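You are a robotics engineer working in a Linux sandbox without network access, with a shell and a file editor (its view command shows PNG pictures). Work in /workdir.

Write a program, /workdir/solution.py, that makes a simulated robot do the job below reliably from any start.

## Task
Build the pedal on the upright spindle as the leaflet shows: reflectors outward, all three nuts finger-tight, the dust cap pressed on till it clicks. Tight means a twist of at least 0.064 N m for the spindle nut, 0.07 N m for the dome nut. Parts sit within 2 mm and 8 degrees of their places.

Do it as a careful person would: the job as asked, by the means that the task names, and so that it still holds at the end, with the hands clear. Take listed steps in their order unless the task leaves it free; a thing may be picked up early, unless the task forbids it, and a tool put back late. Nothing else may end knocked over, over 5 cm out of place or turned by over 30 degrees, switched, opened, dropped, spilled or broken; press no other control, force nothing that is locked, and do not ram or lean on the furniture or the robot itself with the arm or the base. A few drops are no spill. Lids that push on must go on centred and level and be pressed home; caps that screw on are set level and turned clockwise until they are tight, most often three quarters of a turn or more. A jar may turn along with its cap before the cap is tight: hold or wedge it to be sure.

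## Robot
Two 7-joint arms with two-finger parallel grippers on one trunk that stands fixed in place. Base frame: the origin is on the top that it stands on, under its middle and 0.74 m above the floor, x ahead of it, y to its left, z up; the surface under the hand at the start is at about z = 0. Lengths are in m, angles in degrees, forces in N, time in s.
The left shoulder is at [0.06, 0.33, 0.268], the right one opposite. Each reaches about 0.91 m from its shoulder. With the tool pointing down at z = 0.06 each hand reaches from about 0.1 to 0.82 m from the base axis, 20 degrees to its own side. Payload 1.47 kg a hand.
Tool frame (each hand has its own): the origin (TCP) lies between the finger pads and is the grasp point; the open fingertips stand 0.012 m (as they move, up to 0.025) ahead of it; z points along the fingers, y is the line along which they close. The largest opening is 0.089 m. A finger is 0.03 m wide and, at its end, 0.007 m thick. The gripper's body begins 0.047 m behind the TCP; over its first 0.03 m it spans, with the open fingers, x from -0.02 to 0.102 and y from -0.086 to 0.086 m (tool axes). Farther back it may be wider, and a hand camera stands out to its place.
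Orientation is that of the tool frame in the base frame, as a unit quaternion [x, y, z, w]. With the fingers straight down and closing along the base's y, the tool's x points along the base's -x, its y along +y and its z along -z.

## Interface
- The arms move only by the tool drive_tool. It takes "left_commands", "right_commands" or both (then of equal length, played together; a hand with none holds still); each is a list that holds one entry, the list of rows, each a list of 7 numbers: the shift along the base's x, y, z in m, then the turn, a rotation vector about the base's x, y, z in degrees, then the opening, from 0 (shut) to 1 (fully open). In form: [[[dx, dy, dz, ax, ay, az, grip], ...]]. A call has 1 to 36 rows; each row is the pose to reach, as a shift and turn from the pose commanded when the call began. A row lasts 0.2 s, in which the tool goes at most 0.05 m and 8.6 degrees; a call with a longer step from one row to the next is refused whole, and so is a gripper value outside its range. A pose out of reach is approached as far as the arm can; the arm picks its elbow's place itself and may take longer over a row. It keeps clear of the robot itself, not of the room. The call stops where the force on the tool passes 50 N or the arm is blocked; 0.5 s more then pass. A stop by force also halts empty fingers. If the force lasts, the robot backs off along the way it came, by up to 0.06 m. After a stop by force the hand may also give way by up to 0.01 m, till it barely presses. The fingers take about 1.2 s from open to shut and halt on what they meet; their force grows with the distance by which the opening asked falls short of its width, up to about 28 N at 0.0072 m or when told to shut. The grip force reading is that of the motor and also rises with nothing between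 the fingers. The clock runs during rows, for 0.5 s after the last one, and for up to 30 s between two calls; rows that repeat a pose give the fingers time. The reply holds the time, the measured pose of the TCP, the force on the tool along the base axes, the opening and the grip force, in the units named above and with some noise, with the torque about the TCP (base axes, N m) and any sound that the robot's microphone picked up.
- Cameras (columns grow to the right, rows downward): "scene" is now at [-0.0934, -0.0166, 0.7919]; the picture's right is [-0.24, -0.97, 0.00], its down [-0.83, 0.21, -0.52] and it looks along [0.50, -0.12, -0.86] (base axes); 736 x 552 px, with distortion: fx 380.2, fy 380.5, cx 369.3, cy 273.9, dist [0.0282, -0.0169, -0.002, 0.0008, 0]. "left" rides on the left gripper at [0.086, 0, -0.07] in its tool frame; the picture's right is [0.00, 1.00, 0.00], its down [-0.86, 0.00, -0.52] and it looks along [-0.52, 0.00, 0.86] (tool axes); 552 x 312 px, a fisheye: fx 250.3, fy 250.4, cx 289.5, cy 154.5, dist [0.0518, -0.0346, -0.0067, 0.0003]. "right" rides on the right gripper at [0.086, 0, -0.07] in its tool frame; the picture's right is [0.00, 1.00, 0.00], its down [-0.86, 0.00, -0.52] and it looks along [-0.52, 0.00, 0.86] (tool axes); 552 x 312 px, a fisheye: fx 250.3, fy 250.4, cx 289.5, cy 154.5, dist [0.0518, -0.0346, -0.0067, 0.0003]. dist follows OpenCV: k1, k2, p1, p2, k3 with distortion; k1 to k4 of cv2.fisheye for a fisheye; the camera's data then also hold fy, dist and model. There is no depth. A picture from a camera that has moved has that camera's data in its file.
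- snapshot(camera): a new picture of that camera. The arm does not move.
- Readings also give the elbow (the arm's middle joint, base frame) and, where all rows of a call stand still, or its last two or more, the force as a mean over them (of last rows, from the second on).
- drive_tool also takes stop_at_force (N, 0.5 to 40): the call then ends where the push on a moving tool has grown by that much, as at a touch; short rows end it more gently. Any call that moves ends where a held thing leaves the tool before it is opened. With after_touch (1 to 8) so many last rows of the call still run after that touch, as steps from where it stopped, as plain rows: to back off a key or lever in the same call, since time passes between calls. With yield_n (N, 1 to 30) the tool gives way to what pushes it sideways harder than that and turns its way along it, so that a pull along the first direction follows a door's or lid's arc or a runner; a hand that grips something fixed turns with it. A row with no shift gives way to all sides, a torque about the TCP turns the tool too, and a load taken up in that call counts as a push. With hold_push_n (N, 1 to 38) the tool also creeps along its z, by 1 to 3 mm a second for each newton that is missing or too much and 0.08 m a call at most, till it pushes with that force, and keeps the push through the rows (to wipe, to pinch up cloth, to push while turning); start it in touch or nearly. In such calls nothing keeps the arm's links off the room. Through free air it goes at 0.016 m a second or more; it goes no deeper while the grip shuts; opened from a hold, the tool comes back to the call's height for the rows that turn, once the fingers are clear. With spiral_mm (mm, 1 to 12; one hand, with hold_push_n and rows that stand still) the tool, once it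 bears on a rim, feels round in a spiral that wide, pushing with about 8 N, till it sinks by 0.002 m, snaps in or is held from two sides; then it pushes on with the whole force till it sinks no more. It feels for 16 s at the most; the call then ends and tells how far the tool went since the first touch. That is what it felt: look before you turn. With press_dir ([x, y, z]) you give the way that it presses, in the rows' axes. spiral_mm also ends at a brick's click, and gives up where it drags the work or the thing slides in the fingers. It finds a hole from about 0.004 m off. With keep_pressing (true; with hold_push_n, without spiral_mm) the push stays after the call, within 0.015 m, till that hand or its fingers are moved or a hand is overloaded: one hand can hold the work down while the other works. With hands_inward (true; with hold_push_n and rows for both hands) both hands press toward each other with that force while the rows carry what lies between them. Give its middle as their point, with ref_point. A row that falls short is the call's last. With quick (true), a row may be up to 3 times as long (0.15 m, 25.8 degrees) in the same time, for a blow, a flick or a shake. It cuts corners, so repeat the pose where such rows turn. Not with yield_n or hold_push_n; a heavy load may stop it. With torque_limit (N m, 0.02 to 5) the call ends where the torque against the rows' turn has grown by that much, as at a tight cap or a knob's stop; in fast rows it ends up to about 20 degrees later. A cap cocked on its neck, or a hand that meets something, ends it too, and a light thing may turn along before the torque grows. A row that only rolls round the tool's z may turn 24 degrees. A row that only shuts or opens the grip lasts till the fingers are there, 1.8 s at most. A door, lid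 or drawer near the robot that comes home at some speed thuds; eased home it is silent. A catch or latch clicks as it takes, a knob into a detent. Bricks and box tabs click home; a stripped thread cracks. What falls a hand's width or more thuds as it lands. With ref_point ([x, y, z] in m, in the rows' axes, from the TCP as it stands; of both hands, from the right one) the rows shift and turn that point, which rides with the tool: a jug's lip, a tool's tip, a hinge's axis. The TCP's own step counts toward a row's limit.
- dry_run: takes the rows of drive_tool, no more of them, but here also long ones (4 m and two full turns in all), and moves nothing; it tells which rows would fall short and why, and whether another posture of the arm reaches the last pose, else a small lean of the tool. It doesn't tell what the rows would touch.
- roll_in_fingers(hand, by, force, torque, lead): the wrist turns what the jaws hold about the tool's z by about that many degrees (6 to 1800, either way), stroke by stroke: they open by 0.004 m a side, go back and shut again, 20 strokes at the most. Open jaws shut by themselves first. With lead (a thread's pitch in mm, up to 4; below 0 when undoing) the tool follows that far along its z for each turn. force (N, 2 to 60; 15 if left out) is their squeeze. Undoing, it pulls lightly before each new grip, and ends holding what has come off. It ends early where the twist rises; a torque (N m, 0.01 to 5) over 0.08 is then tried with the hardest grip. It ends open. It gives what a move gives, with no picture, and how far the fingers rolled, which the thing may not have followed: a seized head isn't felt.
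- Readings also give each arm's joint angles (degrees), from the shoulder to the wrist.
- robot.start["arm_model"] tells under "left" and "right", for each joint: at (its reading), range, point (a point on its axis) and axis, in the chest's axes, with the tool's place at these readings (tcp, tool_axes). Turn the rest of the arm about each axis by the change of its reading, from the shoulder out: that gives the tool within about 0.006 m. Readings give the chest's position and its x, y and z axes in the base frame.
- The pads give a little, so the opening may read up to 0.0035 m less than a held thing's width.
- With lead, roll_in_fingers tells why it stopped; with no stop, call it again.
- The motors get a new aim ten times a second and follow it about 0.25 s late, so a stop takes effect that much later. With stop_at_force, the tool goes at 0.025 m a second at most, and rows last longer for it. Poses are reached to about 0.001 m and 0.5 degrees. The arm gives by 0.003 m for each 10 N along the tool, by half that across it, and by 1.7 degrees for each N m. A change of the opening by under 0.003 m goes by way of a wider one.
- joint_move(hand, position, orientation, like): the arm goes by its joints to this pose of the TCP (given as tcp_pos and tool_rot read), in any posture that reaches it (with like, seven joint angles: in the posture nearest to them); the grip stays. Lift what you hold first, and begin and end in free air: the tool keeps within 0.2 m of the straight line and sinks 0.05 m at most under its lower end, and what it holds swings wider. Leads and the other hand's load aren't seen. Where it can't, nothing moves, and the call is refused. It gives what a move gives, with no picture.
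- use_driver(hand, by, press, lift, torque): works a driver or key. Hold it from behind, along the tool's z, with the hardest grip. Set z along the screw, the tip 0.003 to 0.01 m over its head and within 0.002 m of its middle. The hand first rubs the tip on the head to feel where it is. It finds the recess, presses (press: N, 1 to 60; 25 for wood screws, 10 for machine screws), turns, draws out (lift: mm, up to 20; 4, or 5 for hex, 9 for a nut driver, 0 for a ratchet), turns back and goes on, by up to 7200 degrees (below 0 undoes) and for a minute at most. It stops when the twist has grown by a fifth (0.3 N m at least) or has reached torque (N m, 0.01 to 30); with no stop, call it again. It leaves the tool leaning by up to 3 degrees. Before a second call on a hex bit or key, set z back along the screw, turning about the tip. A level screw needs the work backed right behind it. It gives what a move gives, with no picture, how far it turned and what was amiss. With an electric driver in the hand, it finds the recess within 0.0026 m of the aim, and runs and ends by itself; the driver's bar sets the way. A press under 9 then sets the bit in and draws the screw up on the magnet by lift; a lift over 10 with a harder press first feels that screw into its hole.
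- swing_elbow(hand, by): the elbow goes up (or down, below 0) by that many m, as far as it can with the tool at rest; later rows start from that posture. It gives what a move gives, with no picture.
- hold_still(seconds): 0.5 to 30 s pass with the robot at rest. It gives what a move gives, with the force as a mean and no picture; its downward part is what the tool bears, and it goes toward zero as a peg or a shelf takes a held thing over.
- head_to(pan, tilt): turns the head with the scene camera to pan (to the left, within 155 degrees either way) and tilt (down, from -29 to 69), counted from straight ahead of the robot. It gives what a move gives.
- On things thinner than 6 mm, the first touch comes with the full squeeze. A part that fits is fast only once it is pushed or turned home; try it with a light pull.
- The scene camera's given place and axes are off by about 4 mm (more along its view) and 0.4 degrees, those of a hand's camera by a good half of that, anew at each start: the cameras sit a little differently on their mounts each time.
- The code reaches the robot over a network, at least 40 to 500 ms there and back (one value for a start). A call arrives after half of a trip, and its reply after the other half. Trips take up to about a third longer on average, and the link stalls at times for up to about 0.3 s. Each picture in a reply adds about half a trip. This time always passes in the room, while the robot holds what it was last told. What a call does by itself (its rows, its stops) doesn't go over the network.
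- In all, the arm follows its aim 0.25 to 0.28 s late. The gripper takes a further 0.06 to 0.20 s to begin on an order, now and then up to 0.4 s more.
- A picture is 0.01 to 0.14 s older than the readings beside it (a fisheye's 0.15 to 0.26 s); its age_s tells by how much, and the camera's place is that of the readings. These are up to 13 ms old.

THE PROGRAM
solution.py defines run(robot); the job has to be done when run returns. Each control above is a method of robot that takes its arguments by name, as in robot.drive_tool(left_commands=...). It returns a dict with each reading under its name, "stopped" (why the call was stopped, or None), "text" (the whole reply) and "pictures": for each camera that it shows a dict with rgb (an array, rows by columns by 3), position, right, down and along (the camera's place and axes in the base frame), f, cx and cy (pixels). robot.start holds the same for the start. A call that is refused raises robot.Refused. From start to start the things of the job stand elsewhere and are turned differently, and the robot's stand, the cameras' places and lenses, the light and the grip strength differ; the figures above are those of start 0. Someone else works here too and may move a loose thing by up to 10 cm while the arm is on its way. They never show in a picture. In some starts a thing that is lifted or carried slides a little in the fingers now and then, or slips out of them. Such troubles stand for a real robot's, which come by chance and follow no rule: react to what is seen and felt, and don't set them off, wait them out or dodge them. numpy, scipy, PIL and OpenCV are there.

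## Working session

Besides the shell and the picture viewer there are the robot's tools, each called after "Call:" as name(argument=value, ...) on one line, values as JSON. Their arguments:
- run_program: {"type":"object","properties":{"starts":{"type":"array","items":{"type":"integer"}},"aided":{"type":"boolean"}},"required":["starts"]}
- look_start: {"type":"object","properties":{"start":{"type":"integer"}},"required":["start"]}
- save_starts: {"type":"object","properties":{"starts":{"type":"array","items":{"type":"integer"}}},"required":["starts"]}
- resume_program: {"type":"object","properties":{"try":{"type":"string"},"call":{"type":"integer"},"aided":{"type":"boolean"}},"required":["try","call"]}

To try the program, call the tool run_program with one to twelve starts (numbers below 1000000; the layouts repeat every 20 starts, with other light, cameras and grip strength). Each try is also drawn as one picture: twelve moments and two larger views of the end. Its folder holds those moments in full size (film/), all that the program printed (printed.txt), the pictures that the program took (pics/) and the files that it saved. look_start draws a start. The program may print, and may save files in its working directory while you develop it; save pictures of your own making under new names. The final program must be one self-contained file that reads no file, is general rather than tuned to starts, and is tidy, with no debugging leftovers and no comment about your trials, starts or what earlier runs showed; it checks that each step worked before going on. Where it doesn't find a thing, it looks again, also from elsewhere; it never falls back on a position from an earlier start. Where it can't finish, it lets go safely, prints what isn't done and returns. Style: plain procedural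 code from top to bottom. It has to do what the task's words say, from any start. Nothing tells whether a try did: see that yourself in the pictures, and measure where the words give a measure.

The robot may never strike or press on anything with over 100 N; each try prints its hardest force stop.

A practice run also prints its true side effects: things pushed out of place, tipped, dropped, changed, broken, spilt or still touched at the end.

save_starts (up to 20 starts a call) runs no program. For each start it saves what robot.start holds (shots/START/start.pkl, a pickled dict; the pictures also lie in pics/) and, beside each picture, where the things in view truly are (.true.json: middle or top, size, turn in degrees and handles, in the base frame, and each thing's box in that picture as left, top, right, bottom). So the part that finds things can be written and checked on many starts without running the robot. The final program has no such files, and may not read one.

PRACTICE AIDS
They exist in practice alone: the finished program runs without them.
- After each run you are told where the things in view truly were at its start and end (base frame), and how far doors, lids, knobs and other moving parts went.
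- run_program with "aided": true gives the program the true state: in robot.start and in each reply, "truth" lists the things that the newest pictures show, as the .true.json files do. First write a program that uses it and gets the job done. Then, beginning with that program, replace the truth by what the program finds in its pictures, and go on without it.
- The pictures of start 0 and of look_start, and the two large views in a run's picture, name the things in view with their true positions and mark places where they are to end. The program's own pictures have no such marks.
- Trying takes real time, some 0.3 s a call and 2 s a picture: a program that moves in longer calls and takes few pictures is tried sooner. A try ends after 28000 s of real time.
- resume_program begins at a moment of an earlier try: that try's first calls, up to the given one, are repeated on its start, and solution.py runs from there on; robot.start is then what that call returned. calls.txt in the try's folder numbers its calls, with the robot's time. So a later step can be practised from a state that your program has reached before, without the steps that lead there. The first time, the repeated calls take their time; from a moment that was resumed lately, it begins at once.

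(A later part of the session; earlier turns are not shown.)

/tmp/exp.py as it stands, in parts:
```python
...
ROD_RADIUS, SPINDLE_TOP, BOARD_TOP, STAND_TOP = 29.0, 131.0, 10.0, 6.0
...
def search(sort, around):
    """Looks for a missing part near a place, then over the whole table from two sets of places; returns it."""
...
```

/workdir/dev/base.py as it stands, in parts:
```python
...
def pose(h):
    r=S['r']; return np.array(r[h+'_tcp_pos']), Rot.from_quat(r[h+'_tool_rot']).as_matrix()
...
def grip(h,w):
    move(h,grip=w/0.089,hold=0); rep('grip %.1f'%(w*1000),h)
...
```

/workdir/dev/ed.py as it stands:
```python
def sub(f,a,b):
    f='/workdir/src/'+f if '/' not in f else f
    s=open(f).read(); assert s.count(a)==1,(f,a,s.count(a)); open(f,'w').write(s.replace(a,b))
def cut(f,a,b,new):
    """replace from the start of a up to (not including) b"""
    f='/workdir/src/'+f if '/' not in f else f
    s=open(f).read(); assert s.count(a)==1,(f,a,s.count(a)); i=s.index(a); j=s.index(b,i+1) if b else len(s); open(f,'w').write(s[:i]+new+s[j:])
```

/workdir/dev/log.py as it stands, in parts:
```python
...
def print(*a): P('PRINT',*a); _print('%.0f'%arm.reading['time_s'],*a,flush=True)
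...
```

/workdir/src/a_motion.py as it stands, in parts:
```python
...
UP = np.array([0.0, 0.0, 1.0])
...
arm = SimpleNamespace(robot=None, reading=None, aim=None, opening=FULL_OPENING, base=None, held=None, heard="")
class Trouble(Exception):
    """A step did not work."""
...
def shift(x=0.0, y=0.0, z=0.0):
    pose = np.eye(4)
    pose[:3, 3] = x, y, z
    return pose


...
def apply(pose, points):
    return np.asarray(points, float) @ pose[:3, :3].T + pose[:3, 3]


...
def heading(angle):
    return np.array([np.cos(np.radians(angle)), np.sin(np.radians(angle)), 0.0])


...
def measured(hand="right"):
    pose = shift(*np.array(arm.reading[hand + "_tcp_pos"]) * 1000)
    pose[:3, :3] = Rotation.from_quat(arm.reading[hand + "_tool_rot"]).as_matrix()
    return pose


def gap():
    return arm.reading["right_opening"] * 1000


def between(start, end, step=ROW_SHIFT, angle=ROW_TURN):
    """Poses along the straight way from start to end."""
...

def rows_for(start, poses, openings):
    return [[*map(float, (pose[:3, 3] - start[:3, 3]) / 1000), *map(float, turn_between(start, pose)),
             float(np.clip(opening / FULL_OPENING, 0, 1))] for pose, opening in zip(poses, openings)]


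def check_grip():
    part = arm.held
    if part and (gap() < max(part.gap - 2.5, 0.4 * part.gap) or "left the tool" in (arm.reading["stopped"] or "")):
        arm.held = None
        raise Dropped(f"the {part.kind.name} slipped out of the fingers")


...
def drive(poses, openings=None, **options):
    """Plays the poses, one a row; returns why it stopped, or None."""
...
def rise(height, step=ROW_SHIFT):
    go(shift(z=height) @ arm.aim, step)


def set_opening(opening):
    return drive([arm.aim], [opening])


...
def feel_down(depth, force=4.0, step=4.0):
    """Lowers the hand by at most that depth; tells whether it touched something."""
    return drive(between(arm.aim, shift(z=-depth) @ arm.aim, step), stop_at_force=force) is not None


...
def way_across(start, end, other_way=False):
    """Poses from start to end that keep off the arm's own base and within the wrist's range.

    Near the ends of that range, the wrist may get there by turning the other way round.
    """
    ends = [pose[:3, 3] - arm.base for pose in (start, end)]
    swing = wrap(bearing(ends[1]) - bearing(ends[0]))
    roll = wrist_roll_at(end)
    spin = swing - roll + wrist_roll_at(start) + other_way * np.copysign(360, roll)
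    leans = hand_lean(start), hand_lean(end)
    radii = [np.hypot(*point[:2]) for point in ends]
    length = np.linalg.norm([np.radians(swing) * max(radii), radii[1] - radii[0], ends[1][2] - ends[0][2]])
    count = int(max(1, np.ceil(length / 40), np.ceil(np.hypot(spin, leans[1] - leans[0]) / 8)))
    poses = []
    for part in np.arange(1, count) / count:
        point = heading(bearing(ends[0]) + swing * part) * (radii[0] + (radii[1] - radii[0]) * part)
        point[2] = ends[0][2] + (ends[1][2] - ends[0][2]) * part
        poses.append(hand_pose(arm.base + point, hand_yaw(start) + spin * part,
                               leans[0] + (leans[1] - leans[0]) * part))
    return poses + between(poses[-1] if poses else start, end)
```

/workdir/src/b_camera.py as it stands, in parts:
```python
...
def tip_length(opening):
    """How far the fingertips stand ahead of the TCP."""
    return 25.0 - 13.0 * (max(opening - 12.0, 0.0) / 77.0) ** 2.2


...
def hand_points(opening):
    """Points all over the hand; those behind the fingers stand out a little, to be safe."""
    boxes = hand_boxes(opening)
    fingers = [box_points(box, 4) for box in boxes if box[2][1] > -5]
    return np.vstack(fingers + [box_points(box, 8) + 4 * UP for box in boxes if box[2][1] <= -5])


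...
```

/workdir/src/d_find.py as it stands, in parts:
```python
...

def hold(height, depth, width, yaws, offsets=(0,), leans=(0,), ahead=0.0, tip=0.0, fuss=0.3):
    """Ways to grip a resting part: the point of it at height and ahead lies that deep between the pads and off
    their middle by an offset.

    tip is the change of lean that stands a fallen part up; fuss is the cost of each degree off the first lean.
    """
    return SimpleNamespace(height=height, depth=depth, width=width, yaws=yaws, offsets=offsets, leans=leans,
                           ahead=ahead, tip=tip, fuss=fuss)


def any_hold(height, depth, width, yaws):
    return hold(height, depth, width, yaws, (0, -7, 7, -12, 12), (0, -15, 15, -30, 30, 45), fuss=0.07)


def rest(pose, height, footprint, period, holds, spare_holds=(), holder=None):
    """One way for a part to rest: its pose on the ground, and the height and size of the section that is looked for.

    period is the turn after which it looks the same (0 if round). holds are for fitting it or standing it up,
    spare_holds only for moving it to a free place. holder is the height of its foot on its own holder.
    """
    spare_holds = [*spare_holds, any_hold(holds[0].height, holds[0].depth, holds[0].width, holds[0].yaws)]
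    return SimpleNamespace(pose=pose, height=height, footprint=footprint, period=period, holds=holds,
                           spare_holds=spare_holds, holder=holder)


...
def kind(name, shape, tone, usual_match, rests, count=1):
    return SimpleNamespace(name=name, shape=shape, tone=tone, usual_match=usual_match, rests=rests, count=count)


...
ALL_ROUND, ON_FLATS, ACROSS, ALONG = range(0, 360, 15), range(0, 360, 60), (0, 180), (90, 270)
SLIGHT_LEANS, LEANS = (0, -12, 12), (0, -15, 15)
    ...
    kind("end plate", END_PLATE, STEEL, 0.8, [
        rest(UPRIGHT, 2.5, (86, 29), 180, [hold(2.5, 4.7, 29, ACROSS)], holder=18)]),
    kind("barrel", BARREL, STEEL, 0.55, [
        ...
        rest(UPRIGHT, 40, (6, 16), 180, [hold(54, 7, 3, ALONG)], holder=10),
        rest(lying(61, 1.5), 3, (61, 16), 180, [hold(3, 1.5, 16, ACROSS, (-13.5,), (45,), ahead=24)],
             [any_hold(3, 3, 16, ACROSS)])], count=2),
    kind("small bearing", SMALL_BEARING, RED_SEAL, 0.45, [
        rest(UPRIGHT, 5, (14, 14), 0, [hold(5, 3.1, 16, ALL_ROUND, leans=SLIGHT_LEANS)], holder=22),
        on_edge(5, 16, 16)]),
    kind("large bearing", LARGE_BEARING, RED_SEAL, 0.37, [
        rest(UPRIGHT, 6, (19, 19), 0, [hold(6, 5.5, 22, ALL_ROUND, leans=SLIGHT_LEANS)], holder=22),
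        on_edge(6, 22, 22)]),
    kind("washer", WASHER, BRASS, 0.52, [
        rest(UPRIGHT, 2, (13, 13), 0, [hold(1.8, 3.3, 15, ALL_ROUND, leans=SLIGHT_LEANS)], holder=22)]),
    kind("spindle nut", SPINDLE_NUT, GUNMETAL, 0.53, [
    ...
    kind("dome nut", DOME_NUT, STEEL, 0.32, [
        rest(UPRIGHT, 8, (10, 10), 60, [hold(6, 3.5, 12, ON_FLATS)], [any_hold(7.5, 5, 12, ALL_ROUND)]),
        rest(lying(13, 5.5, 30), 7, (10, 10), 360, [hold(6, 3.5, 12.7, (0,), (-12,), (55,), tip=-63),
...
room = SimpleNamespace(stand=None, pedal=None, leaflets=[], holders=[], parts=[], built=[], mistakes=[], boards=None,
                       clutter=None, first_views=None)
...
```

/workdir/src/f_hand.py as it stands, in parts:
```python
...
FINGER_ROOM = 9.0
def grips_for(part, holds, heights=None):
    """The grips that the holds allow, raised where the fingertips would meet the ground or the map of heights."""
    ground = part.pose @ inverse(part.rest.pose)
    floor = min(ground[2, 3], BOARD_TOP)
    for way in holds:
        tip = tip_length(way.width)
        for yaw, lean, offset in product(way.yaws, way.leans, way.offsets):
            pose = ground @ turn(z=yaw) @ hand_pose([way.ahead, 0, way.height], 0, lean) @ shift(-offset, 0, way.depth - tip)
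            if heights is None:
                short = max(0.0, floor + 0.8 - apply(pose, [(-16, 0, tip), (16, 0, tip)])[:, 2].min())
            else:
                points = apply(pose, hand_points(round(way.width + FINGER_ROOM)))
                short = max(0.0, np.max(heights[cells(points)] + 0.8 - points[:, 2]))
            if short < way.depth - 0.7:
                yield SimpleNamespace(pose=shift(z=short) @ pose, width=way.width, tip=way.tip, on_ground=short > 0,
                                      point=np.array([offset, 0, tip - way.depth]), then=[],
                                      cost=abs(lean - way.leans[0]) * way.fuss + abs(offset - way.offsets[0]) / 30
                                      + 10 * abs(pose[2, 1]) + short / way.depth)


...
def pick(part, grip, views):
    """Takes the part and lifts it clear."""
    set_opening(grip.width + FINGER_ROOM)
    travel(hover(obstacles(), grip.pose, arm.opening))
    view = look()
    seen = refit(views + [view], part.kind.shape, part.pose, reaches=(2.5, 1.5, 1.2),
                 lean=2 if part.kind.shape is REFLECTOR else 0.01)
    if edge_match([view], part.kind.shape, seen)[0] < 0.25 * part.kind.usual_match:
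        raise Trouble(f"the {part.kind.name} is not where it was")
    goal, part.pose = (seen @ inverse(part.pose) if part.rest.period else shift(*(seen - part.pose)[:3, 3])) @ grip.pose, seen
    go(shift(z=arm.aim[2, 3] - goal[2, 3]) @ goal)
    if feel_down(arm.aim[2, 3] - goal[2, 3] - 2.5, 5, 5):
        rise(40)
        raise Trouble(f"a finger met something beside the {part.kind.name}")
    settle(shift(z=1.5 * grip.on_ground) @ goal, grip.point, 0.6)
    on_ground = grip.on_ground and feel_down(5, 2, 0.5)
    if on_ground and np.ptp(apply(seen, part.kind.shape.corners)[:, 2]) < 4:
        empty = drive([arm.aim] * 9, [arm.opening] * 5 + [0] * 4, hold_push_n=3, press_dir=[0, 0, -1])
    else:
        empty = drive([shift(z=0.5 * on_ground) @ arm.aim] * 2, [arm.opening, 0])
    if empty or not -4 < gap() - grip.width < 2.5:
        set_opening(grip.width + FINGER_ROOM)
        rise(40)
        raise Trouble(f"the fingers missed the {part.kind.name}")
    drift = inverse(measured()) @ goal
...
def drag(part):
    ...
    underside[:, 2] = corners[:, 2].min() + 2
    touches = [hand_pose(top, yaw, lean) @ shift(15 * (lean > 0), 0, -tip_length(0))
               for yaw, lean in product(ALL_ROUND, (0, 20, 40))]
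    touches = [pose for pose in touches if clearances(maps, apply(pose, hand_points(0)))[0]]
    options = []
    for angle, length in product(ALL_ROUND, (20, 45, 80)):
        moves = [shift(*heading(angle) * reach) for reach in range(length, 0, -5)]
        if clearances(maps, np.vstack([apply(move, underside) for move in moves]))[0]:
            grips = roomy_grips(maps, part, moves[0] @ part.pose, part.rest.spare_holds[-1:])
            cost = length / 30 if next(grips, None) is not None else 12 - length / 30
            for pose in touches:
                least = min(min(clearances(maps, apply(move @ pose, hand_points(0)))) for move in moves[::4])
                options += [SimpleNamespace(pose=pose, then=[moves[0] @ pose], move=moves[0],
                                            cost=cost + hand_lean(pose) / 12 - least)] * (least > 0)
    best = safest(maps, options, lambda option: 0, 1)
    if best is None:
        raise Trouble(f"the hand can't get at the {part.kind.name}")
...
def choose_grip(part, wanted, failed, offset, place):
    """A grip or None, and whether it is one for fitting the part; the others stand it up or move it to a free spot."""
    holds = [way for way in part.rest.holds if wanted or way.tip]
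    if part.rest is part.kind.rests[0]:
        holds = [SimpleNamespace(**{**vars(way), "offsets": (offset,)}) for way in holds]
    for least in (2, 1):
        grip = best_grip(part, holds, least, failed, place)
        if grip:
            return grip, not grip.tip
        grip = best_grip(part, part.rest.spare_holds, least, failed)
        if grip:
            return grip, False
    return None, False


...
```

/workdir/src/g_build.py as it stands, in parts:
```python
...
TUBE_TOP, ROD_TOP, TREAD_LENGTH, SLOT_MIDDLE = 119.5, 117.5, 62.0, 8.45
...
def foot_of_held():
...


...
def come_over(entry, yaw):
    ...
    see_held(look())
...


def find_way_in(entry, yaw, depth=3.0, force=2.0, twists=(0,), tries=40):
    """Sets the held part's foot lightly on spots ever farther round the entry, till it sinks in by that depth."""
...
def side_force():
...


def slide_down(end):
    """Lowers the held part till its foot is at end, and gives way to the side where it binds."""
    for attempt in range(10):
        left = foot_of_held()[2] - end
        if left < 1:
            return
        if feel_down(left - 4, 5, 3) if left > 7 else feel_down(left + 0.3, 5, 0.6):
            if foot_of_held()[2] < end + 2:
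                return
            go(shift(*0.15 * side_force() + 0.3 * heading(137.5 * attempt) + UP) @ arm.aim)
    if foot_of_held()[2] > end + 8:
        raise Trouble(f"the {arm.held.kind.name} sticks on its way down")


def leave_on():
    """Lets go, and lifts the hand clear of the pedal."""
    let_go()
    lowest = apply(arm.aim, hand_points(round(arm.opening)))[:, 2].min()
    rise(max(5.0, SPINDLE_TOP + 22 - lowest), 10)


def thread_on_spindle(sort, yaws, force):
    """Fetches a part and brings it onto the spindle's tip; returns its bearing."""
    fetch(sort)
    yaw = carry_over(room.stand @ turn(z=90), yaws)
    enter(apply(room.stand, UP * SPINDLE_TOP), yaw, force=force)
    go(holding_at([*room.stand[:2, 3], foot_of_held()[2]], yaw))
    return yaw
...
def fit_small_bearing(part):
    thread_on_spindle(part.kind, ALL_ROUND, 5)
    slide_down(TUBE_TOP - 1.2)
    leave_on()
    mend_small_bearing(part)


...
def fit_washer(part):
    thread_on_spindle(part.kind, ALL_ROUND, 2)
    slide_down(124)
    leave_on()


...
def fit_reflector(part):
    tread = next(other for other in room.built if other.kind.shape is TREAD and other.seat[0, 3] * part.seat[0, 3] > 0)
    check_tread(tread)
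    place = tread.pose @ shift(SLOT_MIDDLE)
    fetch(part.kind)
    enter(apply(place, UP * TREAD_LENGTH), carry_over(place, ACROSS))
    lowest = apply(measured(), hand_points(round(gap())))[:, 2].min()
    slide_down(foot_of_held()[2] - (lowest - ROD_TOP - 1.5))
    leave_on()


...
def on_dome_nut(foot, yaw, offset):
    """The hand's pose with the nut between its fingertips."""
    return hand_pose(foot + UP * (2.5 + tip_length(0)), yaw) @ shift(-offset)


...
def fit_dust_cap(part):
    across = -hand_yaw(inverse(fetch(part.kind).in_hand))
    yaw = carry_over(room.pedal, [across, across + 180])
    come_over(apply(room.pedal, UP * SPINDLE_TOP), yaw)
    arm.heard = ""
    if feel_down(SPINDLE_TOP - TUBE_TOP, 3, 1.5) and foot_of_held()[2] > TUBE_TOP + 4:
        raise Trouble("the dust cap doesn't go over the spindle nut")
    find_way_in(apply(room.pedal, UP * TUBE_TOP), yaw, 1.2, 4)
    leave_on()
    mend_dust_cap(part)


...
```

```bash
cd /workdir; cat runs/029_start{8,24,28}/printed.txt | grep "^F " | awk '{k=$2" "$4" "$6; n[k]++; if ($0~/HELD/) {h[k]++; if ($(NF-2)<8) g[k]++}} END{for(k in n) print k, g[k]+0"/"h[k]+0"/"n[k]}' | sort -k1,1n -k2,2n -k3,3n | paste - - - - -
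```

```text
10 12 0 0/0/3	10 12 9 1/1/3	10 12 14 0/0/3	10 12 22 0/0/3	10 12 35 0/0/3
10 13.2 0 0/0/3	10 13.2 9 1/1/3	10 13.2 14 0/1/3	10 13.2 22 0/0/3	10 13.2 35 0/0/3
12.5 12 0 0/0/3	12.5 12 9 2/2/3	12.5 12 14 1/2/3	12.5 12 22 0/2/3	12.5 12 35 0/0/3
12.5 13.2 0 0/0/3	12.5 13.2 9 2/2/3	12.5 13.2 14 2/3/3	12.5 13.2 22 2/2/3	12.5 13.2 35 2/2/3
15 12 0 0/0/3	15 12 9 3/3/3	15 12 14 1/1/3	15 12 22 2/2/3	15 12 35 3/3/3
15 13.2 0 0/0/3	15 13.2 9 2/2/3	15 13.2 14 2/2/3	15 13.2 22 2/3/3	15 13.2 35 3/3/3
```

```bash
cd /workdir; for r in 021_start0 021_start1 023_start16 025_start2 025_start15 025_start10; do echo == $r; awk '/fit_tread/{f=1} /fit_reflector/{f=0} f' runs/$r/log.txt | awk '/ in \[/{g=1} /slid|TROUBLE/{g=0; print} g' | sed -e 's/  */ /g' -e 's/\[ /[/g' -e "s/{'stop_at_force': \([0-9.]*\)}/f\1/" -e 's/true-bel.*//' | cut -c1-170; done
```

```text
== 021_start0
 613.7 in [0.1 -0.4 -5.4] foot [348.2 -101.7 112.1] 
 615.1 > f5 row 4 force b z 175.8 side [-0.2 1.3] F [0.6, 0.9, 0.7] T [0.03, -0.02, 0.01] gap 24.0 foot [348.1 -100.3 109.6] 
 618.3 > f5 row 3 force b z 175.5 side [1.1 0.9] F [-0.5, 0.4, 1.6] T [0.02, 0.0, 0.0] gap 24.0 foot [349.1 -99.4 109.3] 
 621.5 > f5 row 3 force b z 175.6 side [0.8 0.4] F [-0.7, 0.3, 1.0] T [0.03, 0.04, -0.03] gap 24.0 foot [349.3 -99.7 109.4] 
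 627.5 > f5 row 17 force z 132.9 side [0.4 1.2] F [0.6, -0.2, -0.1] T [0.0, 0.02, -0.04] gap 24.0 foot [347.9 -99.5 66.7] 
 633.5 slid foot [348.1 -99.5 47.2] 
 687.1 in [-0. 0.2 -5.1] foot [347.5 -157.8 112.5] 
 694.1 slid foot [347. -157.6 46.5] 
== 021_start1
 632.3 in [0.1 -1. -5.6] foot [349.5 -52. 112. ] 
 633.5 > f5 row 3 force b z 174.4 side [0.6 0.6] F [-0.6, -0.1, -0.9] T [0.02, 0.0, -0.03] gap 23.7 foot [350.1 -51.4 109.6] 
 636.6 > f5 row 3 force b z 174.7 side [1.1 0.5] F [1.0, 0.8, 1.8] T [0.05, 0.01, 0.02] gap 23.7 foot [351.1 -50.4 109.9] 
 639.7 > f5 row 3 force b z 174.9 side [-0.1 0.3] F [0.5, 0.2, 1.4] T [0.01, -0.01, -0.01] gap 23.7 foot [350. -50.2 110.1] 
 648.6 slid foot [349.5 -51.7 46.4] 
 698.0 in [0.9 0.1 -5.7] foot [347.5 -109.3 111.8] 
 699.1 > f5 row 3 force b z 175.3 side [0.2 -0.3] F [-0.6, 0.0, 1.0] T [-0.02, 0.03, -0.02] gap 23.8 foot [347.6 -109.7 109.7] 
 702.2 > f5 row 3 force b z 175.3 side [0.3 -0.1] F [-0.8, -0.1, 1.1] T [-0.03, 0.01, 0.0] gap 23.8 foot [348.2 -109. 109.7] 
 710.7 slid foot [346.7 -108.9 45.8] 
== 023_start16
 678.2 in [0.6 0.6 -5.5] foot [298.3 -100.4 112. ] 
 685.4 > f5 row 8 force b z 114.4 side [0. 0.] F [0.5, 0.1, 0.3] T [-0.04, -0.03, 0.0] gap 24.1 foot [298.6 -100.4 48.5] 
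 689.1 slid foot [298.3 -100.2 45.9] 
 786.1 in [0.1 0.2 -5.3] foot [298.7 -157.9 112.4] 
 787.3 > f5 row 3 force b z 175.7 side [0.4 0. ] F [0.1, -0.3, -0.2] T [0.05, 0.0, 0.01] gap 24.0 foot [299.1 -157.9 109.7] 
 794.3 > f5 row 21 force z 118.3 side [0.6 -0.1] F [-0.2, -0.3, -0.7] T [-0.03, 0.02, 0.03] gap 24.0 foot [299. -157.9 52.3] 
 799.5 slid foot [298.6 -157.9 46.5] 
== 025_start2
 780.3 in [0.3 1. -5.8] foot [296.9 -200.5 111.7] 
 781.5 > f5 row 3 force b z 175.9 side [0. -0.1] F [-0.9, 0.1, 0.8] T [-0.03, 0.01, 0.05] gap 24.1 foot [296.9 -200.6 109.9] 
 784.9 > f5 row 3 force b z 175.9 side [0.7 -0.1] F [-0.2, -0.6, 0.4] T [0.03, 0.0, -0.02] gap 24.1 foot [297.6 -200.4 109.9] 
 788.2 > f5 row 3 force b z 176.0 side [0. 0.6] F [0.2, 0.4, 1.7] T [0.01, -0.01, -0.02] gap 24.1 foot [297.7 -200.4 110. ] 
 791.6 > f5 row 3 force b z 176.1 side [0.9 0.2] F [0.2, 0.1, 0.4] T [0.04, -0.02, 0.01] gap 24.1 foot [297.9 -201. 110.1] 
 794.9 > f5 row 3 force b z 176.0 side [0.8 0. ] F [-0.1, 1.6, 1.6] T [0.0, 0.04, -0.03] gap 24.1 foot [297.4 -200.7 110. ] 
 798.2 > f5 row 3 force b z 175.5 side [0.3 0.5] F [-0.5, 0.6, 2.9] T [0.02, -0.01, 0.0] gap 24.1 foot [297.8 -200.3 109.5] 
 801.6 > f5 row 3 force b z 175.8 side [0.5 0.9] F [-0.6, -0.9, 1.6] T [0.0, 0.02, 0.01] gap 24.1 foot [297.9 -200.4 109.8] 
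 804.9 > f5 row 3 force b z 176.0 side [1.2 0.5] F [0.2, 0.3, 1.1] T [0.01, 0.05, 0.0] gap 24.1 foot [298.2 -200.5 110. ] 
 808.2 > f5 row 3 force b z 176.1 side [0.1 0.1] F [1.4, 0.8, 0.6] T [0.01, 0.0, 0.04] gap 24.1 foot [297.1 -200.9 110.1] 
 811.6 > f5 row 3 force b z 176.0 side [0.7 0. ] F [-0.3, 1.3, 1.9] T [0.02, 0.0, 0.02] gap 24.1 foot [298. -201.1 110. ] 
 813.6 TROUBLE the tread sticks on its way down
 919.1 in [0.8 -1.4 -5.4] foot [297.3 -203. 112.1] 
 926.3 > f5 row 8 force b z 114.3 side [1.1 -0.5] F [0.1, 0.6, 0.7] T [-0.03, 0.01, -0.02] gap 24.0 foot [297.9 -202.8 48.8] 
 930.2 slid foot [297.5 -202. 45.9] 
 984.8 in [-0.3 -0.2 -4.8] foot [298.8 -260. 112.8] 
 991.7 slid foot [298.7 -260.4 46.2] 
== 025_start15
== 025_start10
```

```bash
cd /workdir; for f in runs/0{18,19,20,21,22,23,24,25}_start*/log.txt; do grep -n -B4 "TROUBLE the .* slipped" $f | grep -v washer | sed -e 's/  */ /g' -e 's/\[ /[/g' | cut -c1-200 | sed "s|^|$(basename $(dirname $f)) |" | grep -B4 slipped; done 2>/dev/null | head -60; echo; grep -h "held view" runs/02[1-5]_start*/log.txt | python3 -c "
import sys,re
n=0
for l in sys.stdin:
    m=re.search(r' d \[(.*?)\]',l); d=[float(x) for x in m[1].split()]; n+=1
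    if max(map(abs,d))>1.5: print(re.sub(' +',' ',l.strip())[:150])
print(n)"
```

```text
021_start4 7- 147.2 grip yaw -92 lean 30 point [7. 0. 7.9] roll -76 clear [6, 6]
021_start4 8- 163.3 held view 25 0.61 d [-0.5 0.4 -0.2] rot [-0. -0.2 0.1] foot [421.3 -197.3 19.4] true-bel [-0.3 0.1 -0.1] yaw -92.0 tilt 0
021_start4 9- 163.3 picked gap 20.8 lean [-0. 0.] foot [421.3 -197.3 19.4] true-bel [-0.3 0.1 -0.1] yaw -92.0 tilt 0
021_start4 10- 163.3 put_down 0.0
021_start4 11: 166.3 TROUBLE the barrel slipped out of the fingers
021_start6 220-1207.8 grip yaw -92 lean -0 point [0. 0. 18.] roll -30 clear [6, 6]
021_start6 221-1222.1 held view 162 0.55 d [-0. 0.2 -0. ] rot [-0.1 -0. -0.1] foot [344.8 -303.6 38.3] true-bel [0.3 -0.4 0.2] yaw -2.0 tilt 0
021_start6 222-1222.1 picked gap 3.0 lean [-0. 0.2] foot [344.8 -303.6 38.3] true-bel [0.3 -0.4 0.2] yaw -2.0 tilt 0
021_start6 223-1226.4 > {} row 15 (right hand): the held thing left the tool; the commanded pose is now the measured {'heard': 'thud'} z 223.2 side [-29.6 181.9] F [-1.5, 0.6, -0.8] T [-0.03, -0.11, 0.01] gap 0.
021_start6 224:1226.4 TROUBLE the reflector slipped out of the fingers
025_start10 20- 227.8 shut gap 21.0 z 76.2 20.1
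025_start10 21- 231.1 held view 34 0.61 d [-0.2 0.2 0.1] rot [-0.2 -0.2 0. ] foot [338.6 18.5 20.5] true-bel [0.4 0.3 -0.2] yaw 35.0 tilt 0
025_start10 22- 231.1 picked gap 21.0 lean [0. 0.] foot [338.6 18.5 20.5] true-bel [0.4 0.3 -0.2] yaw 35.0 tilt 0
025_start10 23- 233.9 > {} row 7 (right hand): the held thing left the tool; the commanded pose is now the measured o z 230.1 side [-30.5 -32.1] F [-0.4, 0.1, -0.1] T [0.01, 0.01, -0.02] gap 0.1 foot [308.7 -13.3
025_start10 24: 233.9 TROUBLE the barrel slipped out of the fingers

604.7 held view 73 0.58 d [-2.9 0.1 2.3] rot [ 0.1 -3.5 -0.1] foot [ 347.5 -100.2 149.8] true-bel [ 0.5 -0.8 0.2] yaw 90.0 tilt 5
916.0 held view 118 0.72 d [ 2.4 -0.1 -1.5] rot [ 0. -6.5 -0.1] foot [ 239.8 -504.8 81.1] true-bel [-0. -0.6 -1.3] yaw -180.0 tilt 3
176.9 held view 26 0.57 d [5.3 0.1 0. ] rot [0.1 4.7 0.2] foot [178.8 -7.5 21.3] true-bel [0.2 0.5 1.2] yaw 30.0 tilt 5
266.4 held view 44 0.28 d [ 0.7 -0.1 2.1] rot [-0. 0.8 -0.7] foot [ 298.7 -131.6 150.6] true-bel [ 0.3 -0.1 0.7] yaw -87.0 tilt 0
541.7 held view 70 0.35 d [-0.1 -0.2 2.5] rot [ 0. -0.4 0. ] foot [ 350.2 -131.1 151.3] true-bel [-0.2 1.1 0.4] yaw -105.0 tilt 0
318.6 held view 48 0.40 d [-0. -0.2 2.1] rot [ 0. -0.1 -1.5] foot [ 298.6 -231.2 137.9] true-bel [-0.6 0. 0.3] yaw 94.0 tilt 0
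322
```

```bash
cd /workdir; for f in runs/02[1-5]_start*/log.txt; do awk '/ (fit|mend)_[a-z_]+$/{n=$2} / pushed /{sub(/^(fit|mend)_/,"",n); print n, $NF}' $f; done | sort | awk '{a[$1]=a[$1]" "$2} END{for(k in a) print k, a[k]}'; grep -h "seat view" runs/02[1-5]_start*/log.txt | sed -e 's/.*seat view [0-9]* //' -e 's/pedal.*match/m/' -e 's/ off.*//' | awk '{k=$1$2; r=$(NF-2); a[k]=a[k]" "r} END{for(k in a) print k, a[k]}'
```

```text
end_plate  -0.4 -0.5 -0.5
dust_cap  -0.6 -1.2
dome_nut  -1.6 -1.7 -1.7 -1.7 -1.8
small_bearing  0.1 0.2 0.2 0.2 0.2 0.2 0.3 0.3 0.4 0.4 0.4 0.5 4.0
smallbearing  2.2 0.6 0.8 1.1 1.7 1.6 2.5 1.2 3.3 3.4 2.9 3.8 2.4 3.7 -0.2 -1.1
reflectorTHERE  -0.8 -0.8 -1.1 -0.8 -0.5 0.2 -0.8 -0.9 -0.7 -0.5 -0.7
treadTHERE  0.3 -0.3 -0.1 -0.3 0.1 -0.0 -0.4 -0.9 -0.6 -0.7 -1.1 -0.7 -0.1 -0.3 -0.1 -0.1 -0.1 -0.0 -0.3 -0.2 -0.4 -0.3 -0.2 -0.6 -0.0 0.0 -0.3 -0.4 -0.1 -0.8 -0.5 -0.6 -0.8 -0.7 -0.9 0.2 -0.8 -0.3 -0.4 -0.8 -0.4 -0.5
barrelABSENT  0.2 -0.3 -0.5 -1.0 1.0 -0.9 -0.4 2.2
dustcap  1.1 -0.3 -0.2 0.5
spindlenut  1.1 0.1 0.6 0.8 -0.0 -0.0 0.1
washerTHERE  0.9 0.6 0.7 0.6 0.6 0.4 0.3 -0.0
domenut  -1.2 -1.0 -0.1 4.5 -0.4 -0.4 6.6 0.4 -0.8 0.3 -1.8 -1.7 -1.7 -1.6 -1.7
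barrelTHERE  0.5 -0.9 0.3 0.5 -0.1 0.2 0.1 -0.2 0.1
largebearing  0.3 -0.1 0.0 -0.3 0.1 0.3 -0.4 -0.6 0.3 -0.0 -0.0 -0.2
endplate  -0.4 -0.0 -1.4 -1.0 -0.4 -1.0 -1.1 -1.4 -0.8
```

```bash
cd /workdir; cp -r src bak/src_025; cat dev/ed.py; python3 - <<'EOF'
exec(open('/workdir/dev/ed.py').read())
import os; os.chdir('/workdir')
sub('b_camera','    return 25.0 - 13.0 * (max(opening - 12.0, 0.0) / 77.0) ** 2.2','    return 25.0 - (opening - 18.0) ** 2 / 390')
EOF
grep -n "return 25" src/b_camera.py; cat dev/t41.py
```

```text
def sub(f,a,b):
    f='/workdir/src/'+f if '/' not in f else f
    s=open(f).read(); assert s.count(a)==1,(f,a,s.count(a)); open(f,'w').write(s.replace(a,b))
def cut(f,a,b,new):
    """replace from the start of a up to (not including) b"""
    f='/workdir/src/'+f if '/' not in f else f
    s=open(f).read(); assert s.count(a)==1,(f,a,s.count(a)); i=s.index(a); j=s.index(b,i+1) if b else len(s); open(f,'w').write(s[:i]+new+s[j:])
7:    return 25.0 - 13.0 * (max(opening - 12.0, 0.0) / 77.0) ** 2.2
exec(open('/workdir/dev/lib.py').read())
def wrist_cost(p): return 0
def limit_cost(p): return 0
def desc(part,g,ready):
    if g is None: return '%s NONE@%d,%d'%(part.kind.name,*middle_of(part)[:2])
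    c=clearances(obstacles(part),apply(g.pose,load_points(g.width+FINGER_ROOM)))
    if ready and min(c)>3 and abs(hand_lean(g.pose))<1: return ''
    return '%s%s l%d c%d%d'%(part.kind.name,'' if ready else ' MOVE' if not g.tip else ' TIP',round(hand_lean(g.pose)),*c)
for s in map(int,sys.argv[1:]):
    loadlayout(s); out=[]
    for p in list(filter(is_in_the_way,room.parts)):
        g,r=choose_grip(p,False,[],0,None); out.append('clear:'+desc(p,g,r)); forget(p)
    room.pedal=room.stand@turn(z=90)
    for name,side,*_ in STEPS:
        p=next((p for p in room.parts if p.kind.name==name),None)
        if p is not None:
            g,r=choose_grip(p,True,[],8 if name=='dome nut' else 0,None); out.append(desc(p,g,r)); forget(p)
        room.built.append(SimpleNamespace(kind=KINDS[name],seat=seat_of(name,side)))
    print(s,' | '.join(o for o in out if o),flush=True)Traceback (most recent call last):
  File "<stdin>", line 3, in <module>
  File "<string>", line 3, in sub
FileNotFoundError: [Errno 2] No such file or directory: '/workdir/src/b_camera'
```

```bash
cd /workdir; export OMP_NUM_THREADS=1 OPENBLAS_NUM_THREADS=1; (python3 dev/t41.py $(seq 0 19) > /tmp/t41_before.txt); python3 - <<'EOF'
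exec(open('/workdir/dev/ed.py').read())
sub('b_camera.py','    return 25.0 - 13.0 * (max(opening - 12.0, 0.0) / 77.0) ** 2.2','    return 25.0 - (opening - 18.0) ** 2 / 390')
# rows
sub('a_motion.py','''def rows_for(start''','''def through(start, poses):
    """The poses, with more between those that are too far apart for one row."""
    return [pose for ends in zip([start] + poses, poses) for pose in between(*ends)]


def rows_for(start''')
sub('a_motion.py','    return poses + between(poses[-1] if poses else start, end)','    return through(start, poses + [end])')
sub('a_motion.py','(gap() < max(part.gap - 2.5, 0.4 * part.gap) or "left the tool" in (arm.reading["stopped"] or "")):',
 '(gap() < max(part.gap - 2.5, 0.4 * part.gap, part.grip.opening + 0.8)\n                 or "left the tool" in (arm.reading["stopped"] or "")):')
# holds
cut('d_find.py','def hold(','def rest(','''def hold(height, depth, width, yaws, offsets=(0,), leans=(0,), ahead=0.0, tip=0.0, fuss=0.3):
    """Ways to grip a resting part: the point of it at height and ahead lies that deep between the pads and off
    their middle by an offset.

    tip is the change of lean that stands a fallen part up; fuss is the cost of each degree off the first lean.
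    The hand may be raised by give, and shuts to the opening.
    """
    return SimpleNamespace(height=height, depth=depth, width=width, yaws=yaws, offsets=offsets, leans=leans,
                           ahead=ahead, tip=tip, fuss=fuss, give=depth - 2, opening=0.0)


def any_hold(height, depth, width, yaws):
    return hold(height, depth, width, yaws, (0, -7, 7, -12, 12), (0, -15, 15, -30, 30, 45), fuss=0.07)


def pinch(thickness, width, yaws, leans, ahead=0.0):
    """A light grip with the fingers' corners, for a thin part on the ground: their flat ends would ride up over it."""
    way = hold(thickness, thickness, width, yaws, (-14,), leans, ahead, fuss=0.1)
    way.give, way.opening = 2.0, width - 1.3 * thickness
    return way


''')
sub('d_find.py','[hold(2.5, 4.7, 29, ACROSS)], holder=18)','[hold(2.5, 7.5, 29, ACROSS), pinch(2.5, 29, ACROSS, (10,))],\n             [pinch(2.5, 29, ACROSS, (10, 20, 30), ahead) for ahead in (-25, 0, 25)], holder=18)')
sub('d_find.py','''[hold(3, 1.5, 16, ACROSS, (-13.5,), (45,), ahead=24)],
             [any_hold(3, 3, 16, ACROSS)])''','''[pinch(3, 16, ACROSS, (45,), 24)],
             [pinch(3, 16, ACROSS, (10, 20, 30), ahead) for ahead in (-20, 0, 20)])''')
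sub('d_find.py','hold(5, 3.1, 16,','hold(5, 6, 16,')
sub('d_find.py','hold(6, 5.5, 22,','hold(6, 7.5, 22,')
sub('d_find.py','[hold(1.8, 3.3, 15, ALL_ROUND, leans=SLIGHT_LEANS)], holder=22)','[hold(1.8, 6, 15, ALL_ROUND, leans=SLIGHT_LEANS),\n                                       pinch(1.8, 15, ALL_ROUND, (30, 20))], holder=22)')
sub('f_hand.py','''            if short < way.depth - 0.7:
                yield SimpleNamespace(pose=shift(z=short) @ pose, width=way.width, tip=way.tip, on_ground=short > 0,
''','''            if short < way.give:
                yield SimpleNamespace(pose=shift(z=short) @ pose, width=way.width, opening=way.opening, tip=way.tip,
                                      on_ground=short > 0 or way.opening > 0,
''')
cut('f_hand.py','    if on_ground and np.ptp','        set_opening(grip.width + FINGER_ROOM)\n        rise(40)\n        raise Trouble(f"the fingers missed','''    closing = shift(z=0.5 * (on_ground and not grip.opening)) @ arm.aim
    empty = drive([closing] * 4, [arm.opening] + [grip.opening] * 3)
    if empty or not max(grip.width - 4, grip.opening + 0.8) < gap() < grip.width + 2.5:
''')
sub('f_hand.py','    if part.rest is part.kind.rests[0]:\n        holds = [Simple','    if offset and part.rest is part.kind.rests[0]:\n        holds = [Simple')
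sub('f_hand.py','part.rest.spare_holds[-1:])','part.rest.spare_holds + part.rest.holds)')
cut('g_build.py','def slide_down(','def leave_on(','''def slide_down(end):
    """Lowers the held part till its foot is at end; where it catches, it feels round in a spiral for the way on."""
    middle, caught = foot_of_held(), 0
    for _ in range(20):
        left = foot_of_held()[2] - end
        if left < 1:
            return
        if feel_down(left - 4, 5, 3) if left > 7 and not caught else feel_down(min(left + 0.3, 7), 5, 0.6):
            foot = foot_of_held()
            if foot[2] < end + 2:
                return
            caught += 1
            middle = middle + 0.1 * side_force()
            way = middle + 0.45 * np.sqrt(caught - 1) * heading(137.5 * caught) - foot
            drive([shift(z=1.5) @ arm.aim, shift(*way[:2], 1.5) @ arm.aim])
        elif caught:
            middle, caught = foot_of_held(), 0
    if foot_of_held()[2] > end + 8:
        raise Trouble(f"the {arm.held.kind.name} sticks on its way down")


def slide_fingers_to(level):
    """Lowers the held part till the fingertips are at that level."""
    slide_down(foot_of_held()[2] + level - apply(measured(), hand_points(round(gap())))[:, 2].min())


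''')
sub('g_build.py','    slide_down(TUBE_TOP - 1.2)\n','    slide_fingers_to(TUBE_TOP + 0.5)\n')
sub('g_build.py','    slide_down(124)\n','    slide_fingers_to(TUBE_TOP + 1.5)\n')
sub('g_build.py','''    lowest = apply(measured(), hand_points(round(gap())))[:, 2].min()
    slide_down(foot_of_held()[2] - (lowest - ROD_TOP - 1.5))
''','''    slide_fingers_to(ROD_TOP + 1.5)
''')
sub('g_build.py','(2.5 + tip_length(0))','(2.5 + tip_length(12))')
cut('g_build.py','    come_over(apply(room.pedal, UP * SPINDLE_TOP), yaw)','    leave_on()\n    mend_dust_cap','''    come_over(apply(room.stand, UP * SPINDLE_TOP), yaw)
    arm.heard = ""
    slide_down(TUBE_TOP + 1)
    find_way_in(apply(room.stand, UP * TUBE_TOP), yaw, 1.2, 4)
''')
EOF
python3 dev/t41.py $(seq 0 19) > /tmp/t41_after.txt; cat /tmp/t41_after.txt; diff /tmp/t41_before.txt /tmp/t41_after.txt; grep -n -A12 "fit_dust_cap" runs/025_start2/log.txt | sed -e 's/  */ /g' | cut -c1-220
```

```text
0 large bearing l-12 c66 | washer l30 c46
1 washer l30 c66 | dome nut MOVE l-15 c60
2 clear:dome nut NONE@304,-264 | washer l30 c66 | tread MOVE l-15 c66 | dust cap l-15 c66
3 clear:barrel MOVE l0 c66 | washer l30 c66 | dome nut MOVE l-15 c56 | dust cap MOVE l-30 c66
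4 large bearing l-12 c66 | barrel l0 c26 | washer l30 c56 | tread MOVE l-15 c65 | dome nut TIP l0 c66 | dome nut MOVE l-30 c16
5 large bearing l-12 c66 | washer l30 c56 | tread l0 c63 | end plate l10 c65 | dome nut MOVE l0 c56 | dust cap l-15 c65
6 washer l30 c66 | tread MOVE l0 c26 | dome nut MOVE l0 c66
7 tread MOVE l-15 c46 | dome nut MOVE l0 c41 | dome nut MOVE l-15 c66
8 washer l30 c66 | tread MOVE l0 c66
9 small bearing l-12 c66 | washer l30 c66 | dust cap l-15 c66
10 large bearing MOVE l-15 c64 | small bearing l0 c60 | washer l30 c66 | spindle nut MOVE l-15 c66 | tread MOVE l-15 c65 | dome nut MOVE l0 c66
11 clear:tread MOVE l0 c66 | large bearing l-12 c66 | washer l30 c56 | tread MOVE l0 c66 | dome nut MOVE l-30 c62 | dome nut MOVE l-30 c66 | dust cap l-15 c24
12 large bearing l-12 c66 | washer l30 c56 | tread MOVE l-15 c66 | dome nut MOVE l0 c66
13 barrel l0 c61 | washer l30 c66 | tread MOVE l0 c26 | dome nut MOVE l-15 c66 | dust cap l-15 c56
14 large bearing l0 c36 | washer l30 c66 | dome nut MOVE l-30 c56 | dust cap MOVE l-15 c31
15 large bearing l-12 c66 | washer l30 c56 | tread MOVE l-30 c66 | dome nut MOVE l0 c66 | dome nut NONE@572,-330
16 clear:barrel MOVE l45 c26 | large bearing l-12 c66 | washer l30 c56 | tread MOVE l-30 c65
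17 tread MOVE l-30 c65 | tread MOVE l0 c66 | dome nut MOVE l0 c66 | dust cap l-15 c66
18 clear:tread MOVE l0 c66 | clear:tread MOVE l0 c66 | washer l30 c66 | dome nut l0 c41 | dome nut MOVE l-15 c66 | dust cap MOVE l-30 c62
19 large bearing l-12 c66 | washer l30 c46 | dust cap l-15 c65
1,7c1,7
< 0 large bearing l-12 c66 | washer l-12 c66
< 1 dome nut MOVE l45 c41
< 2 clear:dome nut MOVE l-15 c16 | tread MOVE l-15 c66 | dust cap l-15 c66
< 3 clear:barrel MOVE l0 c66 | dome nut MOVE l-15 c56 | dust cap MOVE l-30 c66
< 4 large bearing l-12 c66 | barrel l0 c26 | washer l-12 c66 | tread MOVE l-15 c65 | dome nut TIP l0 c66 | dome nut MOVE l-15 c36
< 5 large bearing l-12 c66 | washer l-12 c66 | tread l0 c63 | end plate l0 c61 | dome nut MOVE l0 c56 | dust cap l-15 c65
< 6 tread MOVE l0 c26 | dome nut MOVE l0 c66
---
> 0 large bearing l-12 c66 | washer l30 c46
> 1 washer l30 c66 | dome nut MOVE l-15 c60
> 2 clear:dome nut NONE@304,-264 | washer l30 c66 | tread MOVE l-15 c66 | dust cap l-15 c66
> 3 clear:barrel MOVE l0 c66 | washer l30 c66 | dome nut MOVE l-15 c56 | dust cap MOVE l-30 c66
> 4 large bearing l-12 c66 | barrel l0 c26 | washer l30 c56 | tread MOVE l-15 c65 | dome nut TIP l0 c66 | dome nut MOVE l-30 c16
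> 5 large bearing l-12 c66 | washer l30 c56 | tread l0 c63 | end plate l10 c65 | dome nut MOVE l0 c56 | dust cap l-15 c65
> 6 washer l30 c66 | tread MOVE l0 c26 | dome nut MOVE l0 c66
9,17c9,17
< 8 tread MOVE l0 c66
< 9 small bearing l-12 c66 | dust cap l-15 c66
< 10 large bearing MOVE l-15 c63 | small bearing l0 c60 | spindle nut MOVE l-15 c66 | tread MOVE l-15 c65 | dome nut MOVE l0 c66
< 11 clear:tread MOVE l0 c66 | large bearing l-12 c66 | washer l-12 c66 | tread MOVE l0 c66 | dome nut MOVE l-15 c45 | dome nut MOVE l-15 c66 | dust cap l-15 c24
< 12 large bearing l-12 c66 | washer l-12 c66 | tread MOVE l-15 c66 | dome nut MOVE l0 c66
< 13 barrel l0 c61 | tread MOVE l0 c26 | dome nut MOVE l-15 c66 | dust cap l-15 c56
< 14 large bearing l0 c36 | dome nut MOVE l-30 c56 | dust cap MOVE l-15 c31
< 15 large bearing l-12 c66 | washer l-12 c66 | tread MOVE l-30 c66 | dome nut MOVE l0 c66 | dome nut NONE@572,-330
< 16 clear:barrel MOVE l45 c26 | large bearing l-12 c66 | washer l-12 c66 | tread MOVE l-30 c66
---
> 8 washer l30 c66 | tread MOVE l0 c66
> 9 small bearing l-12 c66 | washer l30 c66 | dust cap l-15 c66
> 10 large bearing MOVE l-15 c64 | small bearing l0 c60 | washer l30 c66 | spindle nut MOVE l-15 c66 | tread MOVE l-15 c65 | dome nut MOVE l0 c66
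> 11 clear:tread MOVE l0 c66 | large bearing l-12 c66 | washer l30 c56 | tread MOVE l0 c66 | dome nut MOVE l-30 c62 | dome nut MOVE l-30 c66 | dust cap l-15 c24
> 12 large bearing l-12 c66 | washer l30 c56 | tread MOVE l-15 c66 | dome nut MOVE l0 c66
> 13 barrel l0 c61 | washer l30 c66 | tread MOVE l0 c26 | dome nut MOVE l-15 c66 | dust cap l-15 c56
> 14 large bearing l0 c36 | washer l30 c66 | dome nut MOVE l-30 c56 | dust cap MOVE l-15 c31
> 15 large bearing l-12 c66 | washer l30 c56 | tread MOVE l-30 c66 | dome nut MOVE l0 c66 | dome nut NONE@572,-330
> 16 clear:barrel MOVE l45 c26 | large bearing l-12 c66 | washer l30 c56 | tread MOVE l-30 c65
19,20c19,20
< 18 clear:tread MOVE l0 c66 | clear:tread MOVE l0 c66 | dome nut l0 c41 | dome nut MOVE l-15 c66 | dust cap MOVE l-30 c62
< 19 large bearing l-12 c66 | washer l-12 c66 | dust cap l-15 c65
---
> 18 clear:tread MOVE l0 c66 | clear:tread MOVE l0 c66 | washer l30 c66 | dome nut l0 c41 | dome nut MOVE l-15 c66 | dust cap MOVE l-30 c62
> 19 large bearing l-12 c66 | washer l30 c46 | dust cap l-15 c65
287:1873.5 fit_dust_cap
288-1895.5 dry: row 21 (row 21: joint 4 at its end (1 is at the shoulder); short by 0.019 m and 0.0 degrees; another posture of the arm reaches th
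289-1895.5 dry: row 27, 28, 29, 30, 31, 32 (row 27: joint 2, 7 at its end (1 is at the shoulder); short by 0.001 m and 68.0 degrees; another postu
290-1895.5 dry: row 26, 27, 28, 29, 30, 31, 32, 33, 34 (row 26: joint 2, 7 at its end (1 is at the shoulder); short by 0.002 m and 70.0 degrees; a
291-1895.5 dry: row 14, 15, 16, 17, 18, 19, 20 (row 14: joint 7 at its end (1 is at the shoulder); short by 0.002 m and 7.0 degrees; another postu
292-1908.4 close dust cap views 194 n 6 [124.8 -77.1 9.7] yaw -2 tilt 0 match 1.00 true-bel [0.2 0.1 0.3] yaw -81.0 tilt 0
293-1908.4 grip yaw -212 lean -15 point [ 0. 0. 18.2] roll 127 clear [6, 6]
294-1918.9 shut gap 25.4 z 30.8 21.6
295-1921.8 held view 201 0.56 d [-0. 0.1 -0. ] rot [-0. -0. 0.] foot [123.8 -77.1 20. ] true-bel [0.2 0.1 0.2] yaw -81.0 tilt 0
296-1921.8 picked gap 25.4 lean [ 0. -0.] foot [123.8 -77.1 20. ] true-bel [0.2 0.1 0.2] yaw -81.0 tilt 0
297-1926.7 held view 202 0.47 d [-0.2 -0.1 -0.2] rot [ 0. -0. -0.] foot [ 299. -230.5 153.1] true-bel [0.1 0.6 0.2] yaw -151.0 tilt 0
298-1928.9 held view 203 0.39 d [ 0. -0. -0.] rot [-0. 0. 0.] foot [ 299.4 -229.2 139.1] true-bel [-0.3 0.3 0.1] yaw -151.0 tilt 0
299-1932.2 > {'stop_at_force': 3} row 7 force b z 155.8 side [ 0. -0.8] F [0.1, 0.2, 0.6] T [0.0, 0.03, 0.01] gap 25.4 foot [ 300.2 -228.8 125.3] true-bel [-0.1 -0.1 -0.1] yaw -151.0 tilt 0
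--
310:1952.5 fit_dust_cap
311-1975.7 close dust cap views 205 n 6 [ 133.4 -153.2 9.8] yaw -1 tilt 0 match 0.98 true-bel [-0.4 0.2 0.2] yaw -17.0 tilt 0
312-1975.7 grip yaw -151 lean 0 point [ 0. 0. 18.2] roll 80 clear [6, 6]
313-1986.4 shut gap 25.4 z 31.3 20.4
314-1989.4 held view 212 0.47 d [-0. 0.2 -0. ] rot [-0. 0. 0.] foot [ 133.4 -153.9 19.4] true-bel [-0.4 -0.1 -0.2] yaw -17.0 tilt 0
315-1989.4 picked gap 25.4 lean [-0. -0.] foot [ 133.4 -153.9 19.4] true-bel [-0.4 -0.1 -0.2] yaw -17.0 tilt 0
316-1993.7 held view 213 0.41 d [-0.1 -0.1 -0.2] rot [ 0. -0.1 -0. ] foot [ 299.4 -231.9 151.8] true-bel [-0.4 -0.1 -0.5] yaw 32.0 tilt 0
317-1995.9 held view 214 0.41 d [-0.1 0.1 -0.1] rot [-0. -0. 0.] foot [ 297.9 -230.8 137.8] true-bel [0.1 0.8 0.4] yaw 32.0 tilt 0
318-2003.8 > {'stop_at_force': 4} row 13 force z 148.1 side [0.5 0. ] F [-0.4, -1.0, 1.0] T [0.02, 0.02, -0.01] gap 25.4 foot [ 298.5 -229.1 117.1] true-bel [0.4 0.1 0.1] yaw 32.0 tilt 0
319-2003.8 in [-0.6 0.5 -2.4] foot [ 298.5 -229.1 117.1] true-bel [0.4 0.1 0.1] yaw 32.0 tilt 0
320-2006.6 mend_dust_cap
321-2006.6 push_down
322-2012.1 > {'stop_at_force': 4} row 9 force b z 161.0 side [-0.6 -0.3] F [-0.9, -0.4, 0.1] T [0.03, -0.04, -0.02] gap 0.0 
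```

```bash
cd /workdir; export OMP_NUM_THREADS=1 OPENBLAS_NUM_THREADS=1; python3 - <<'EOF'
exec(open('/workdir/dev/ed.py').read())
sub('d_find.py','any_hold(7.5, 5, 12, ALL_ROUND)','any_hold(8.8, 6.3, 12, ALL_ROUND)')
sub('f_hand.py','+ 10 * abs(pose[2, 1]) + short / way.depth)','+ 10 * abs(pose[2, 1]) + short / way.depth + 8 * (way.opening > 0))')
EOF
python3 dev/t41.py $(seq 0 19) > /tmp/t41_after.txt; diff /tmp/t41_before.txt /tmp/t41_after.txt
```

```text
2c2
< 1 dome nut MOVE l45 c41
---
> 1 dome nut MOVE l-15 c60
11,12c11,12
< 10 large bearing MOVE l-15 c63 | small bearing l0 c60 | spindle nut MOVE l-15 c66 | tread MOVE l-15 c65 | dome nut MOVE l0 c66
< 11 clear:tread MOVE l0 c66 | large bearing l-12 c66 | washer l-12 c66 | tread MOVE l0 c66 | dome nut MOVE l-15 c45 | dome nut MOVE l-15 c66 | dust cap l-15 c24
---
> 10 large bearing MOVE l-15 c64 | small bearing l0 c60 | spindle nut MOVE l-15 c66 | tread MOVE l-15 c65 | dome nut MOVE l0 c66
> 11 clear:tread MOVE l0 c66 | large bearing l-12 c66 | washer l-12 c66 | tread MOVE l0 c66 | dome nut MOVE l-15 c45 | dome nut MOVE l-30 c66 | dust cap l-15 c24
15c15
< 14 large bearing l0 c36 | dome nut MOVE l-30 c56 | dust cap MOVE l-15 c31
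---
> 14 large bearing l0 c36 | dome nut MOVE l30 c56 | dust cap MOVE l-15 c31
17c17
< 16 clear:barrel MOVE l45 c26 | large bearing l-12 c66 | washer l-12 c66 | tread MOVE l-30 c66
---
> 16 clear:barrel MOVE l45 c26 | large bearing l-12 c66 | washer l-12 c66 | tread MOVE l-30 c65
```

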